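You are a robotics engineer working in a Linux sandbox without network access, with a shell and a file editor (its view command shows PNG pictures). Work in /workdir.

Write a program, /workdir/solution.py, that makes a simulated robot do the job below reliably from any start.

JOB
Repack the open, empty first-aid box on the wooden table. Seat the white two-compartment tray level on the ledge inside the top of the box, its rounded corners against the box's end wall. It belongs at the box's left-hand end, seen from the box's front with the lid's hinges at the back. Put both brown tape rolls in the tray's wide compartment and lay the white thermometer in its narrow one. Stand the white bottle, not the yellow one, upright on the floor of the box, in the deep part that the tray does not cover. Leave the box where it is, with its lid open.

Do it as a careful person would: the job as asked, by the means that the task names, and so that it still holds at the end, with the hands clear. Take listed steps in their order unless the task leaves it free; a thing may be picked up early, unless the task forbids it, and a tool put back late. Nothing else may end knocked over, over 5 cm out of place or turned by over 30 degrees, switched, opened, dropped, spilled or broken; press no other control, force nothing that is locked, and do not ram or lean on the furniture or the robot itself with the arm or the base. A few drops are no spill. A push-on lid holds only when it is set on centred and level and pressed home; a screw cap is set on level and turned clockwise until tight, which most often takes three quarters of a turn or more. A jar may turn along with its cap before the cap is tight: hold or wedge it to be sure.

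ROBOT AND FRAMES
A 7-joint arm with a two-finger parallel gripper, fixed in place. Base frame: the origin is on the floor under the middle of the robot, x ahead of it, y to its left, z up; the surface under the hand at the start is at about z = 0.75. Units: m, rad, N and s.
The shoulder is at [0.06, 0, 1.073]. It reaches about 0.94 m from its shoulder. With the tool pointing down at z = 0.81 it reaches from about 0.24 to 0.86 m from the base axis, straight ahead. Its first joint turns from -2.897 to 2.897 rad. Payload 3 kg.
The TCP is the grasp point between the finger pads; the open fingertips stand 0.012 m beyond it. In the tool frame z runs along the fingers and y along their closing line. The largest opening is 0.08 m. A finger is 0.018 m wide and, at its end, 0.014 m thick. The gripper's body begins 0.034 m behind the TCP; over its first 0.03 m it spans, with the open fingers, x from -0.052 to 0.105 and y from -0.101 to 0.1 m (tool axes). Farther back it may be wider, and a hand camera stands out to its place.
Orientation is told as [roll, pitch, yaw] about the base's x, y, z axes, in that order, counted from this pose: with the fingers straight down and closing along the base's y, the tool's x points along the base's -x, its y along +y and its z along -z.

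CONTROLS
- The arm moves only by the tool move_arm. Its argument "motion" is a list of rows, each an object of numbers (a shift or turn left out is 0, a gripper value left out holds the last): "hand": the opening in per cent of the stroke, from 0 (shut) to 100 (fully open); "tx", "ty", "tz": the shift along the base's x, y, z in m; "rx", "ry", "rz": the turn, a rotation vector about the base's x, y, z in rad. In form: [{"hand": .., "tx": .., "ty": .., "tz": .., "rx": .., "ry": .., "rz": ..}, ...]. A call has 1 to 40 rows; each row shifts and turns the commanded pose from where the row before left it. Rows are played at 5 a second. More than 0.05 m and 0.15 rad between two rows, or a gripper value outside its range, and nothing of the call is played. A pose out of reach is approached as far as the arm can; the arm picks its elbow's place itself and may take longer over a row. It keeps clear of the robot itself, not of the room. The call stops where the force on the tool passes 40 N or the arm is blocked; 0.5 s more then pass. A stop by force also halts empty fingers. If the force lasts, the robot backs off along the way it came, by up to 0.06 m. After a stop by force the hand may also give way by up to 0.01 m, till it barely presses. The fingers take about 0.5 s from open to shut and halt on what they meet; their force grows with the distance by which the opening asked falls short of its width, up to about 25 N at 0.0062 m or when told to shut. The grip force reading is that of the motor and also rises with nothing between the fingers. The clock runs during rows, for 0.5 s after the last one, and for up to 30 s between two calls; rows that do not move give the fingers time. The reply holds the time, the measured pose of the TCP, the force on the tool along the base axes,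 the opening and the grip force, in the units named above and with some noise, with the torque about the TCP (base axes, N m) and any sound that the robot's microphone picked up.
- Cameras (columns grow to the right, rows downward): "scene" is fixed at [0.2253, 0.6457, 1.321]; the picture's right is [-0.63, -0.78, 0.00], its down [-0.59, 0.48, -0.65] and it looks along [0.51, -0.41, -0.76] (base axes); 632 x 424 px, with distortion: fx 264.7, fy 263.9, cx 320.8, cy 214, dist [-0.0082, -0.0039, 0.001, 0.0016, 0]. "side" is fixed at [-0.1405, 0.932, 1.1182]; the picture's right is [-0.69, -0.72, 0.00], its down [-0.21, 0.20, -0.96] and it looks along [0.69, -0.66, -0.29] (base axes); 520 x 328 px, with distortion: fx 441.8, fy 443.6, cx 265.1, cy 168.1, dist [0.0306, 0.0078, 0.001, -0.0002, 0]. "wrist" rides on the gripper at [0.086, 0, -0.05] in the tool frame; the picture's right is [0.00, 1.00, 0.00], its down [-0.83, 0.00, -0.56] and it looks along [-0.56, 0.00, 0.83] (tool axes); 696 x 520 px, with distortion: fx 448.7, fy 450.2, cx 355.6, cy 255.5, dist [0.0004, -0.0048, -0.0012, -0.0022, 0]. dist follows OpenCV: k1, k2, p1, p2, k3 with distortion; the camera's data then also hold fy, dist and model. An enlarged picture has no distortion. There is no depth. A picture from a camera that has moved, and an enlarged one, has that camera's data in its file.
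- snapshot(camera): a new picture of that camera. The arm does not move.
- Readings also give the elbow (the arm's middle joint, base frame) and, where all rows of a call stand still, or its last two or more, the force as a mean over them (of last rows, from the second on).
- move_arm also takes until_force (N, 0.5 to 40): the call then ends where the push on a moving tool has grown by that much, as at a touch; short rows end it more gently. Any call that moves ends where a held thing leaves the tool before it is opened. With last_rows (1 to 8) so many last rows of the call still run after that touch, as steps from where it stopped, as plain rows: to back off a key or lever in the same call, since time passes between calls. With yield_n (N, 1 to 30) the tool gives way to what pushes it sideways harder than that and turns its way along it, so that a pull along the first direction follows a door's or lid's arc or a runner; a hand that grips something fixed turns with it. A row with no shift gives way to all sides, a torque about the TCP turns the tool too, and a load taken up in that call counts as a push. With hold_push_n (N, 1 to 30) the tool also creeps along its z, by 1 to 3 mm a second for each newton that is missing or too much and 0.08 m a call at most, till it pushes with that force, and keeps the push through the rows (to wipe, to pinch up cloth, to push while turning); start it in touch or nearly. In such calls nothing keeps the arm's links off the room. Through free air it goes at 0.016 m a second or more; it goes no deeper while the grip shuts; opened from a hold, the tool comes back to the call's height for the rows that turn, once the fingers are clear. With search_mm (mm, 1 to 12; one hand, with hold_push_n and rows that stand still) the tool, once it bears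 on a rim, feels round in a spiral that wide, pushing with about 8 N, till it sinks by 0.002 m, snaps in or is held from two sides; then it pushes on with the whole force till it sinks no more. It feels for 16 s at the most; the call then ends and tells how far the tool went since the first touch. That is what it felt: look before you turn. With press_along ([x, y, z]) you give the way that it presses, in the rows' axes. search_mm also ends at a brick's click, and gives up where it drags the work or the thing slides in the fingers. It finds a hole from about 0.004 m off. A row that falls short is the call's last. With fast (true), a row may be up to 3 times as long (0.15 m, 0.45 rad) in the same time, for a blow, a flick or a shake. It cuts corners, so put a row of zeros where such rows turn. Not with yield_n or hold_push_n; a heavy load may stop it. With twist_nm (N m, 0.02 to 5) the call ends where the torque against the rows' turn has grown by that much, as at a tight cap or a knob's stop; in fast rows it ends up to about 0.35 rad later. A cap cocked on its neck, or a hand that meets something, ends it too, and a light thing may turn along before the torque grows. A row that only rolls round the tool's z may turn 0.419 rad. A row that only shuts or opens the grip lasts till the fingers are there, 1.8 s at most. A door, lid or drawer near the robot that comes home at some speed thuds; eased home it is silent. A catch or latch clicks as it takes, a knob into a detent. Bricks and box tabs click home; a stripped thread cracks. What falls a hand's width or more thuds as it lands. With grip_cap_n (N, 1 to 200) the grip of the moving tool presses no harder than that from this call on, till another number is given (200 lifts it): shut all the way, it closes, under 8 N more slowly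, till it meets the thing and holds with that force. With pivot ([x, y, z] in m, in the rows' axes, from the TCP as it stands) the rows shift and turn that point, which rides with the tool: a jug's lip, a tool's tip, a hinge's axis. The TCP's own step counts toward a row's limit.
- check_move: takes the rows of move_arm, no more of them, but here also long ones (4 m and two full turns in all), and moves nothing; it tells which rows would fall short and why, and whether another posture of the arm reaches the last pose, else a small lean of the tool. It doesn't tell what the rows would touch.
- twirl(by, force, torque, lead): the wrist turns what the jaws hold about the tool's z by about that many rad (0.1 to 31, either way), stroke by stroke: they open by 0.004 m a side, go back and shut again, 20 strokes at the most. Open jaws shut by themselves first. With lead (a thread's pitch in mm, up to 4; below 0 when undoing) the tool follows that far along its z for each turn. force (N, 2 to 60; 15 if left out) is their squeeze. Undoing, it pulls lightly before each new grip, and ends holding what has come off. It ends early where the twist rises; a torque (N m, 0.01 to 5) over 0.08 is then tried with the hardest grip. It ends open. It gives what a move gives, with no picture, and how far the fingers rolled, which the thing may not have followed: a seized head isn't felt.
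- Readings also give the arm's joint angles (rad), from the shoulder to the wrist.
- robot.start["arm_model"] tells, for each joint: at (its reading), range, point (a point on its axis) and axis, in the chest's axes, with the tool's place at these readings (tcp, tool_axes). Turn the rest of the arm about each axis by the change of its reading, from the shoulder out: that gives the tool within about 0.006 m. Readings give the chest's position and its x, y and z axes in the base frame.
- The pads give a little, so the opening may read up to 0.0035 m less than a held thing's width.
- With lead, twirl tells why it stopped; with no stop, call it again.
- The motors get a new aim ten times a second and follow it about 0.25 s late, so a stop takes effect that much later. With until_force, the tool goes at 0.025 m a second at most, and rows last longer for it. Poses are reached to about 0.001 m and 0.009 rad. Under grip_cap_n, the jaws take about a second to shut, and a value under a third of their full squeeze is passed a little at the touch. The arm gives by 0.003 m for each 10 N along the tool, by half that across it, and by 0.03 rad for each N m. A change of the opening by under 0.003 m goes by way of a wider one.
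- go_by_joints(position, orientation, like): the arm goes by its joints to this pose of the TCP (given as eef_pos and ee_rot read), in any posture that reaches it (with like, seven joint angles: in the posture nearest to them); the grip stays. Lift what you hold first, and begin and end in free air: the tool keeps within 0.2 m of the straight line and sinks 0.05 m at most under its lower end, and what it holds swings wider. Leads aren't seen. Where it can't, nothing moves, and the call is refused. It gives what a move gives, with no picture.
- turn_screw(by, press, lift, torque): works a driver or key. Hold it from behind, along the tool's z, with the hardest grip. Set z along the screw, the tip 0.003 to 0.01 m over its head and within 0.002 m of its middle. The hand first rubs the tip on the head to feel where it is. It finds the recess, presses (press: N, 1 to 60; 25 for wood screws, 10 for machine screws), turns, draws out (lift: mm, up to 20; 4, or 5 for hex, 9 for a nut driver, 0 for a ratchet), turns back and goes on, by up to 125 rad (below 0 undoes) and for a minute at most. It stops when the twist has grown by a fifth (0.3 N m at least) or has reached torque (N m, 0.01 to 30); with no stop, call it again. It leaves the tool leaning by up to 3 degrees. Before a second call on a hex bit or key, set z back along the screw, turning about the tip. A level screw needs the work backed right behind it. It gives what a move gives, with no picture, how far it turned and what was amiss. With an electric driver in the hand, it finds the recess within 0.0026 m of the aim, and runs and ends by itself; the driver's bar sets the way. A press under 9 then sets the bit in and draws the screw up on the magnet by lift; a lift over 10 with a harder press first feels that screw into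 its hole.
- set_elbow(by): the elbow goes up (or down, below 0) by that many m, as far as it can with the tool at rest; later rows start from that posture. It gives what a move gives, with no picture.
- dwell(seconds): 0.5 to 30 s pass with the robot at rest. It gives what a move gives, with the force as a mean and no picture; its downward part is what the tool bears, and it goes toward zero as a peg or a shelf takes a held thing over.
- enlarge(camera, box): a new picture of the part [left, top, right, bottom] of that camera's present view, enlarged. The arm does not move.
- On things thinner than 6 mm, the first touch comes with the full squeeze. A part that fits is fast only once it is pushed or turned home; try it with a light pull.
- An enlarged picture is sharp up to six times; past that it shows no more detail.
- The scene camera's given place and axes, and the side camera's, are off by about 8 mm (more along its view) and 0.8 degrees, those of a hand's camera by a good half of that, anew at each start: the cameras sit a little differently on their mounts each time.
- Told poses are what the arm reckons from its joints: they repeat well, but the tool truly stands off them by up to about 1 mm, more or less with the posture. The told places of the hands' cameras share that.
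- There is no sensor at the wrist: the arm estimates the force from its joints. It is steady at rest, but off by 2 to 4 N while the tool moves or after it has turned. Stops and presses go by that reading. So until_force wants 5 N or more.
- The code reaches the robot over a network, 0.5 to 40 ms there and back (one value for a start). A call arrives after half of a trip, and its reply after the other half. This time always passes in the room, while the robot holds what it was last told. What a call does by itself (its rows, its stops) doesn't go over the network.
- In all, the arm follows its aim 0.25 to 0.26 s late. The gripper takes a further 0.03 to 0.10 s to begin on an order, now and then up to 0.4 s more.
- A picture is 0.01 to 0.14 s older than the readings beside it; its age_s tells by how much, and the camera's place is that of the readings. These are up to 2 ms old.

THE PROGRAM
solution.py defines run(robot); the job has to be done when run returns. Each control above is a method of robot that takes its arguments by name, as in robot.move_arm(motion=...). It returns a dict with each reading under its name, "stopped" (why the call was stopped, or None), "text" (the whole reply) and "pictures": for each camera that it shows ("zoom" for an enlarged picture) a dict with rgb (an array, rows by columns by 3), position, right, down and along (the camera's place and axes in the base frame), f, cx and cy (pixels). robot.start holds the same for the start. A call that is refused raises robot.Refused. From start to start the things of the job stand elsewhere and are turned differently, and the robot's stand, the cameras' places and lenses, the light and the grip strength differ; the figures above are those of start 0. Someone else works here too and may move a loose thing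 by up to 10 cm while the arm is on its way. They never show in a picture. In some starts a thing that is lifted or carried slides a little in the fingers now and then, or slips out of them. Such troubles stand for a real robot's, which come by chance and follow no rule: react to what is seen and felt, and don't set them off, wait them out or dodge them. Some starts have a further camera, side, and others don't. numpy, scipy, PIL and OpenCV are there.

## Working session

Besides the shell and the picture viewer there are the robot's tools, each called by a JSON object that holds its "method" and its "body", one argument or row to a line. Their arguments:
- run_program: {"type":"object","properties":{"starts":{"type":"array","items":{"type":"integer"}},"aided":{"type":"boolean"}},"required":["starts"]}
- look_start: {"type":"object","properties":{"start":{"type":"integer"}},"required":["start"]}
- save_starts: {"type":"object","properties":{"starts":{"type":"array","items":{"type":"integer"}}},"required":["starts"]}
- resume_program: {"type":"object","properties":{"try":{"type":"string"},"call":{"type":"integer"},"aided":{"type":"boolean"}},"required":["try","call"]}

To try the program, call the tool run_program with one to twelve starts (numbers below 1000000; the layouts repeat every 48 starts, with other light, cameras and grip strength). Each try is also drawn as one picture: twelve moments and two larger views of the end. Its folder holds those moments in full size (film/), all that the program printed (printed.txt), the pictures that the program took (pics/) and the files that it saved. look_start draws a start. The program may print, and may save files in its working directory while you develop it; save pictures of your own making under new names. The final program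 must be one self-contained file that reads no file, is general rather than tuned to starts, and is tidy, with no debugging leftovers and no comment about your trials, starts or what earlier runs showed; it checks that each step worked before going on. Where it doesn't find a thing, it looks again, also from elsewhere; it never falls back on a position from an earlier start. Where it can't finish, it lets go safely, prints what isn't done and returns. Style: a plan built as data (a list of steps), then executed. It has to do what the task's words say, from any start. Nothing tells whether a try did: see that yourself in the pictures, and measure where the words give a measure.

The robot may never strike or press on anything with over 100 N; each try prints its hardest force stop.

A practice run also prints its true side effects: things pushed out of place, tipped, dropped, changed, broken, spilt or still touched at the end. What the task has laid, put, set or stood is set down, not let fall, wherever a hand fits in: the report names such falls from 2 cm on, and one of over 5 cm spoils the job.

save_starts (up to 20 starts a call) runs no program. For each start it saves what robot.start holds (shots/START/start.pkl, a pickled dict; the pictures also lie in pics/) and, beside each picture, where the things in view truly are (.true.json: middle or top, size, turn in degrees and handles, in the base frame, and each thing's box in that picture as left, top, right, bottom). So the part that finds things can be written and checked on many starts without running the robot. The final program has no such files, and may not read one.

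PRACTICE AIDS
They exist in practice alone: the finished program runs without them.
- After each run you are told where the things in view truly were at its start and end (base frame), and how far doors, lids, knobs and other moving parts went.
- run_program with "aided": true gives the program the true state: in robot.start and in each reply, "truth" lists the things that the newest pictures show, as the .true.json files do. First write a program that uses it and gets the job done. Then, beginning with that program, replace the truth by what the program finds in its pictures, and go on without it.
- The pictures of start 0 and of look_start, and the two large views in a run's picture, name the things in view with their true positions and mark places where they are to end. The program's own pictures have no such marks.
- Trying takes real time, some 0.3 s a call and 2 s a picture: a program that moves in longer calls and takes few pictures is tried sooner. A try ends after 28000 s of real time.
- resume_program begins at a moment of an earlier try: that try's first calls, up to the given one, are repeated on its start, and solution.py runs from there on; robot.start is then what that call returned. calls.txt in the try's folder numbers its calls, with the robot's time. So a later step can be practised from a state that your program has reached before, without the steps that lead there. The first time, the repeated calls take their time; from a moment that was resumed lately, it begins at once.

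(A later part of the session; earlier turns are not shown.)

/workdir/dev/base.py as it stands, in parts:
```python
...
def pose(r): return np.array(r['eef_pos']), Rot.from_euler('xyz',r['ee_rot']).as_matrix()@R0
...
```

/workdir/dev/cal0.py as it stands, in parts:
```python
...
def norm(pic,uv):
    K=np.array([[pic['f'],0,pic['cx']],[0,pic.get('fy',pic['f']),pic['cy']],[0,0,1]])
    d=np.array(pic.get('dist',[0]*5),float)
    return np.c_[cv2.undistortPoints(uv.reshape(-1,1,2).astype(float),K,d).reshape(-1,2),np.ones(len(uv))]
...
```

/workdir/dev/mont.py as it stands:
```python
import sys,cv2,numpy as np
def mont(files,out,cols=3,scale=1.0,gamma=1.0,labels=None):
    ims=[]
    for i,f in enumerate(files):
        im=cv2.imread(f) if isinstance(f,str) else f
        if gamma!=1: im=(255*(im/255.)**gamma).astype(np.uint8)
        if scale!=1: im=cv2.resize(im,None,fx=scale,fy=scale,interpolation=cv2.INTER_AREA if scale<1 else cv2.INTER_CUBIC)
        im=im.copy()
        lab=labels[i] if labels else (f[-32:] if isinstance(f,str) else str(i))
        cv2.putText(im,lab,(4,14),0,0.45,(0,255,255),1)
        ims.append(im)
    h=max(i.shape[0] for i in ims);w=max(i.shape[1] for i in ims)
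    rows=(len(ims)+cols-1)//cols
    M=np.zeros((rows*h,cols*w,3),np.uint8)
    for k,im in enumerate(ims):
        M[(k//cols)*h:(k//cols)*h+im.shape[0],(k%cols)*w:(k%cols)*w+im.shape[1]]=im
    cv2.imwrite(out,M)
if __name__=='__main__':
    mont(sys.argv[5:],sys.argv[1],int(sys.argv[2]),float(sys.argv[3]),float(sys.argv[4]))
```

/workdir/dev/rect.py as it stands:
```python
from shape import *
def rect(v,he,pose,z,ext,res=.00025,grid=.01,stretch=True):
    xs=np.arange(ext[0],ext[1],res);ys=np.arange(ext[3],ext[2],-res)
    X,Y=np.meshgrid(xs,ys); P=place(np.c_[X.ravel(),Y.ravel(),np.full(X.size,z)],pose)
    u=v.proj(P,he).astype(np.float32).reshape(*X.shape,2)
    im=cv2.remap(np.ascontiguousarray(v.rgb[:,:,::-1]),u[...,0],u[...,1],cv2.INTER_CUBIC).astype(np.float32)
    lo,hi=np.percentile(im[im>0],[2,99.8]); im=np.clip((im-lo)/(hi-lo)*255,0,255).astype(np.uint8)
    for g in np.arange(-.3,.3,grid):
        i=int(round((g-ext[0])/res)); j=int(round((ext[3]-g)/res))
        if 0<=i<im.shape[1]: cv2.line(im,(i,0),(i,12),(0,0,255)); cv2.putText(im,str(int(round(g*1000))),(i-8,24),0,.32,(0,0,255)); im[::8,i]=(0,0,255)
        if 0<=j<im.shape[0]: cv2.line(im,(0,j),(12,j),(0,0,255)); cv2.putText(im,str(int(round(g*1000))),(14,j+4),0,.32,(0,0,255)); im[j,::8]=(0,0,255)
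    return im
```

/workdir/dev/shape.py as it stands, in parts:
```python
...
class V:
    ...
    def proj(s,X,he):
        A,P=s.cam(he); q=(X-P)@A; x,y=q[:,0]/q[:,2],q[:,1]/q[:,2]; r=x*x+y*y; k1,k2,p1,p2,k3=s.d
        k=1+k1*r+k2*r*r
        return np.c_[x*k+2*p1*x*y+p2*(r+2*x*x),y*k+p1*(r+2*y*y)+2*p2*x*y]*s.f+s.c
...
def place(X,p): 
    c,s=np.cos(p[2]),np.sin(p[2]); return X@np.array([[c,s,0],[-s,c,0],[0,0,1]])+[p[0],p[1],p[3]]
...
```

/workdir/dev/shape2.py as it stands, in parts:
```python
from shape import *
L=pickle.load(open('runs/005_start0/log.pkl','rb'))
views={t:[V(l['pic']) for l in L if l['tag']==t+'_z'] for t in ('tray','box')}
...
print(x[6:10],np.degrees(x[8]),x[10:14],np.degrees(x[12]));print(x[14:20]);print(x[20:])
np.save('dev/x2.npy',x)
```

View /workdir/view/a.png

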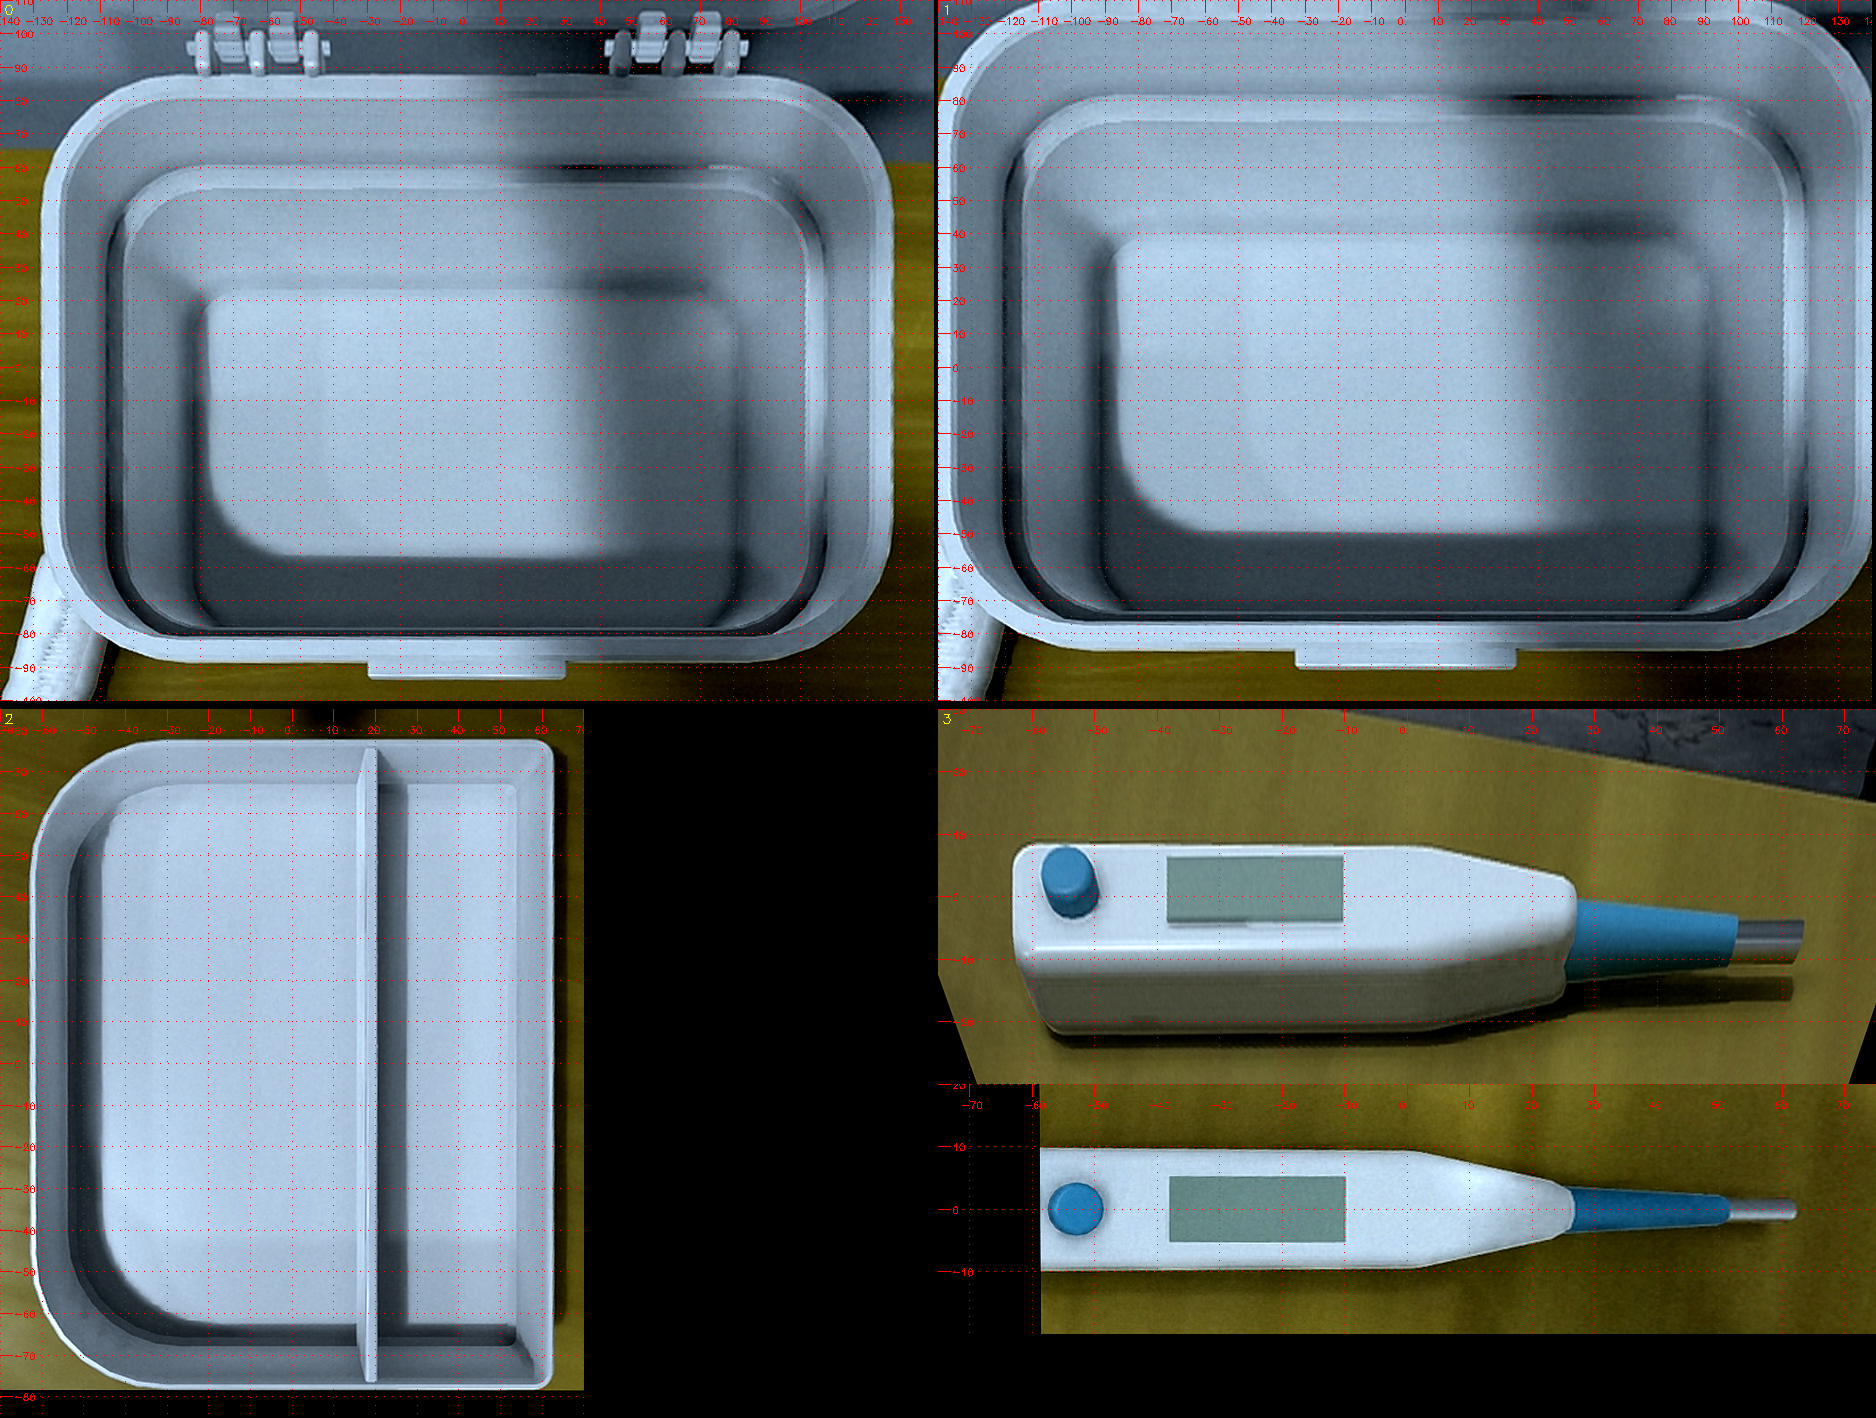

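```bash
cd /workdir; cat > dev/t.py <<'E'
from rect import *
from base import pose
L=pickle.load(open('runs/004_start0/log.pkl','rb'))
ims=[]
def plane(v,p,R,ax,ext,off=0,res=.0004,shift=(0,0),he=np.zeros(6)):
    xs=np.arange(ext[0],ext[1],res);ys=np.arange(ext[2],ext[3],res)
    X,Y=np.meshgrid(xs,ys); P=np.zeros((X.size,3)); P[:,ax]=X.ravel()+shift[0]; P[:,2]=Y.ravel()+shift[1]; P[:,1-ax]=off
    u=v.proj(P@R.T+p,he).astype(np.float32).reshape(*X.shape,2)
    im=cv2.remap(np.ascontiguousarray(v.rgb[:,:,::-1]),u[...,0],u[...,1],cv2.INTER_CUBIC).astype(np.float32)
    im=(np.clip(im/150,0,1)**.7*255).astype(np.uint8)
    for g in np.arange(-.3,.3,.01):
        i=int(round((g-ext[0])/res)); j=int(round((g-ext[2])/res))
        if 0<=i<im.shape[1]: cv2.putText(im,str(int(round(g*100))),(i-8,14),0,.35,(0,0,255)); im[::6,i]=(0,0,255)
        if 0<=j<im.shape[0]: cv2.putText(im,str(int(round(g*100))),(2,j+4),0,.35,(0,0,255)); im[j,::6]=(0,0,255)
    return im
for k,ax,ext in ((0,0,(-.08,.13,-.19,.03)),(2,1,(-.12,.12,-.19,.03)),(4,1,(-.12,.12,-.19,.03))):
    tag,cam,pic,r=L[k]; p,R=pose(r)
    ims.append(plane(V(pic),p,R,ax,ext))
mont(ims,'view/a.png',3)
E
python3 dev/t.py
```

```text
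(no output)
```

View /workdir/view/a.png

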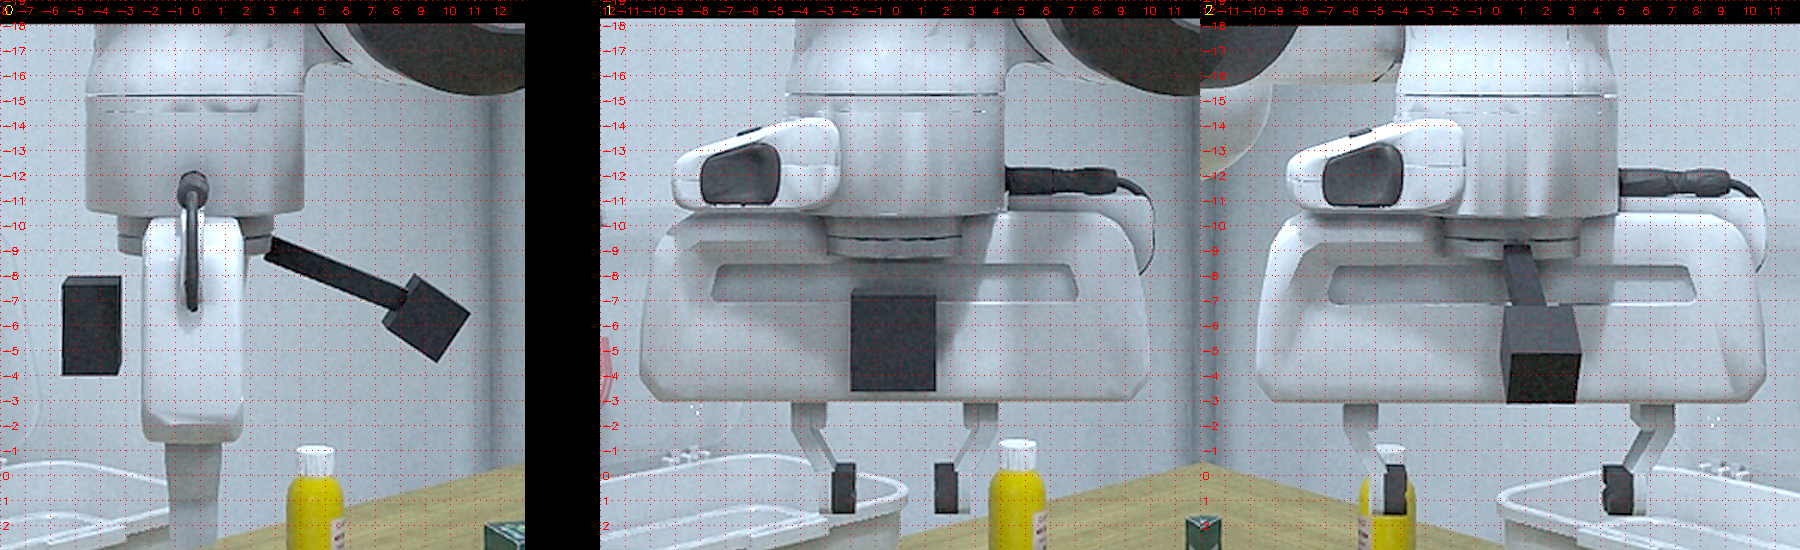

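```bash
cd /workdir; ls runs/005_start0/film; python3 dev/mont.py view/a.png 4 0.9 0.6 shots/{1,2,4,7,13,15,20,21,23,25,27,32}/pics/000_side.png
```

```text
00_0s.png
01_12s.png
02_24s.png
03_30s.png
04_43s.png
05_54s.png
06_65s.png
07_76s.png
08_88s.png
09_93s.png
10_105s.png
11_115s.png
```

View /workdir/view/a.png

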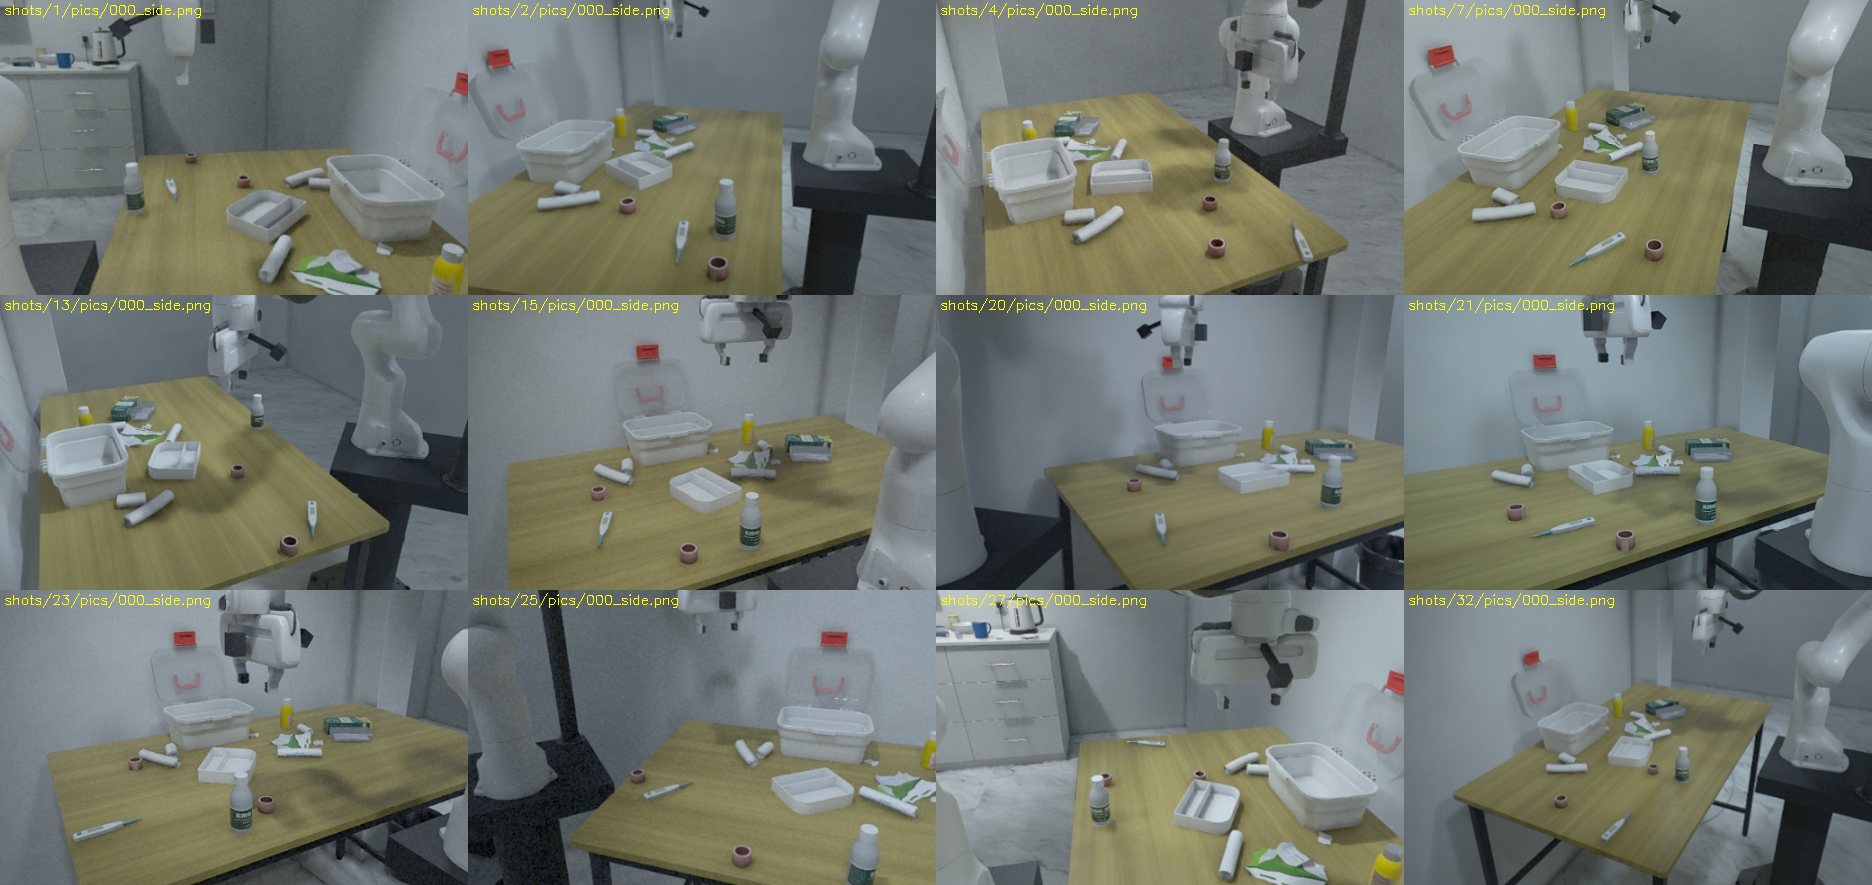

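View /workdir/runs/005_start0/film.png

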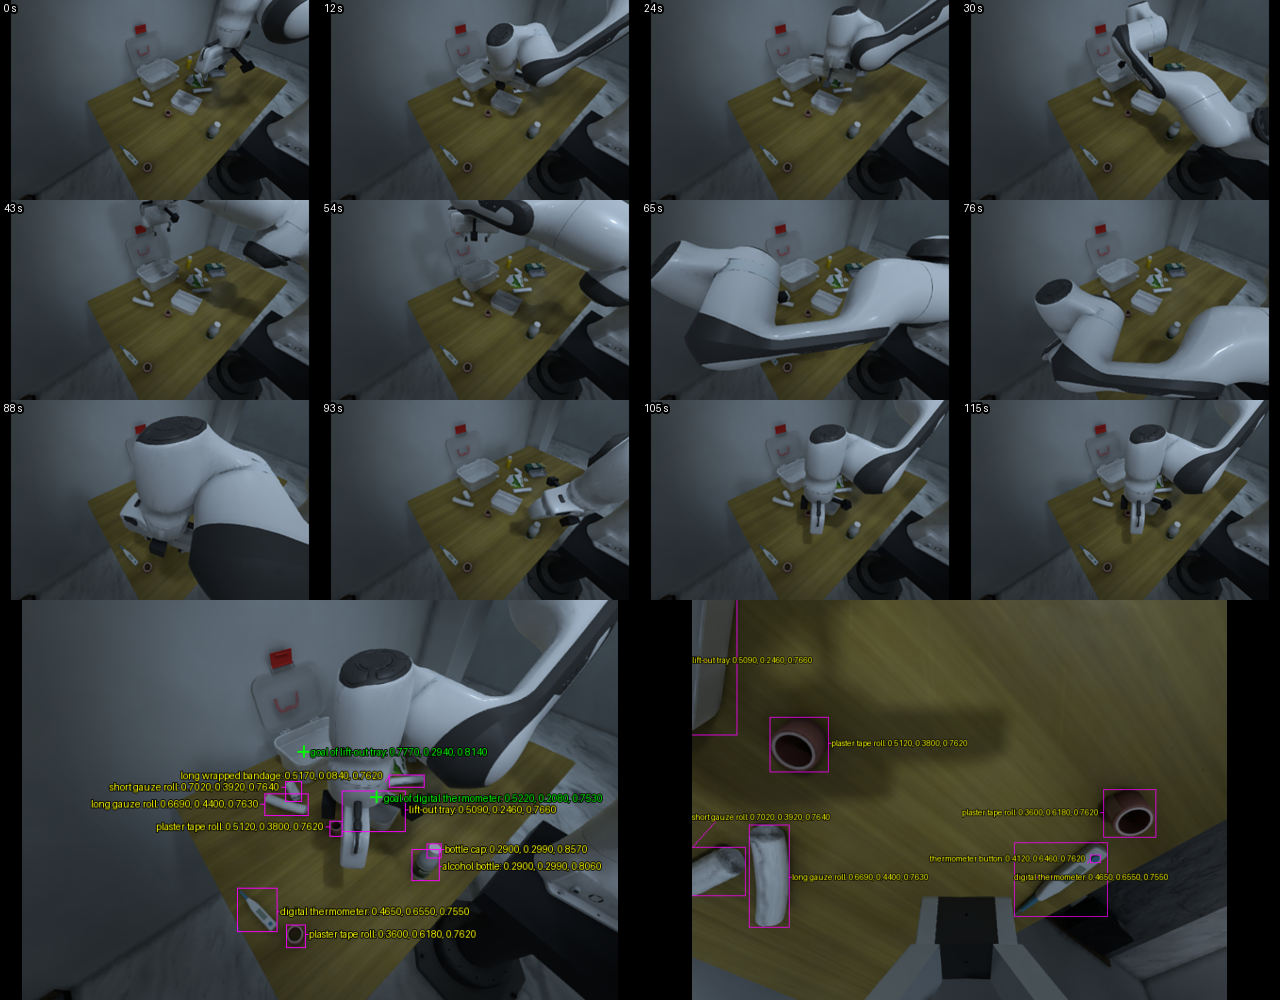

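```bash
cd /workdir; mkdir -p src; cat > dev/t.py <<'E'
from rect import *
L=pickle.load(open('runs/005_start0/log.pkl','rb')); x=np.load('dev/x2.npy')
def vert(v,c,ext,res=.00025):
    d=np.r_[(np.array(c)-v.P)[:2],0]; d/=np.linalg.norm(d); s=np.cross(d,[0,0,1])
    xs=np.arange(ext[0],ext[1],res);ys=np.arange(ext[3],ext[2],-res)
    X,Y=np.meshgrid(xs,ys); P=np.array(c)+X.reshape(-1,1)*s+Y.reshape(-1,1)*[0,0,1]
    u=v.proj(P,x[:6]).astype(np.float32).reshape(*X.shape,2)
    im=cv2.remap(np.ascontiguousarray(v.rgb[:,:,::-1]),u[...,0],u[...,1],cv2.INTER_CUBIC).astype(np.float32)
    im=(np.clip(im/130,0,1)**.7*255).astype(np.uint8)
    for g in np.arange(-.3,.3,.01):
        i=int(round((g-ext[0])/res)); j=int(round((ext[3]-g)/res))
        if 0<=i<im.shape[1]: cv2.putText(im,str(int(round(g*1000))),(i-8,30),0,.35,(0,0,255)); im[::6,i]=(0,0,255)
        if 0<=j<im.shape[0]: cv2.putText(im,str(int(round(g*1000))),(2,j+4),0,.35,(0,0,255)); im[j,::6]=(0,0,255)
    return im
mont([vert(V(L[35]['pic']),[.29,.299,.75],(-.04,.04,-.02,.135)),rect(V(L[33]['pic']),x[:6],[.29,.299,0,.75],.116,(-.04,.04,-.04,.04),.0002),rect(V(L[31]['pic']),x[:6],[.36,.618,0,.75],.025,(-.04,.04,-.04,.04),.0002),
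 vert(V(L[7]['pic']),place(np.array([[.019,0,0]]),x[6:10])[0],(-.09,.0,-.02,.06),.0002)],'view/a.png',4)
E
python3 dev/t.py
```

```text
(no output)
```

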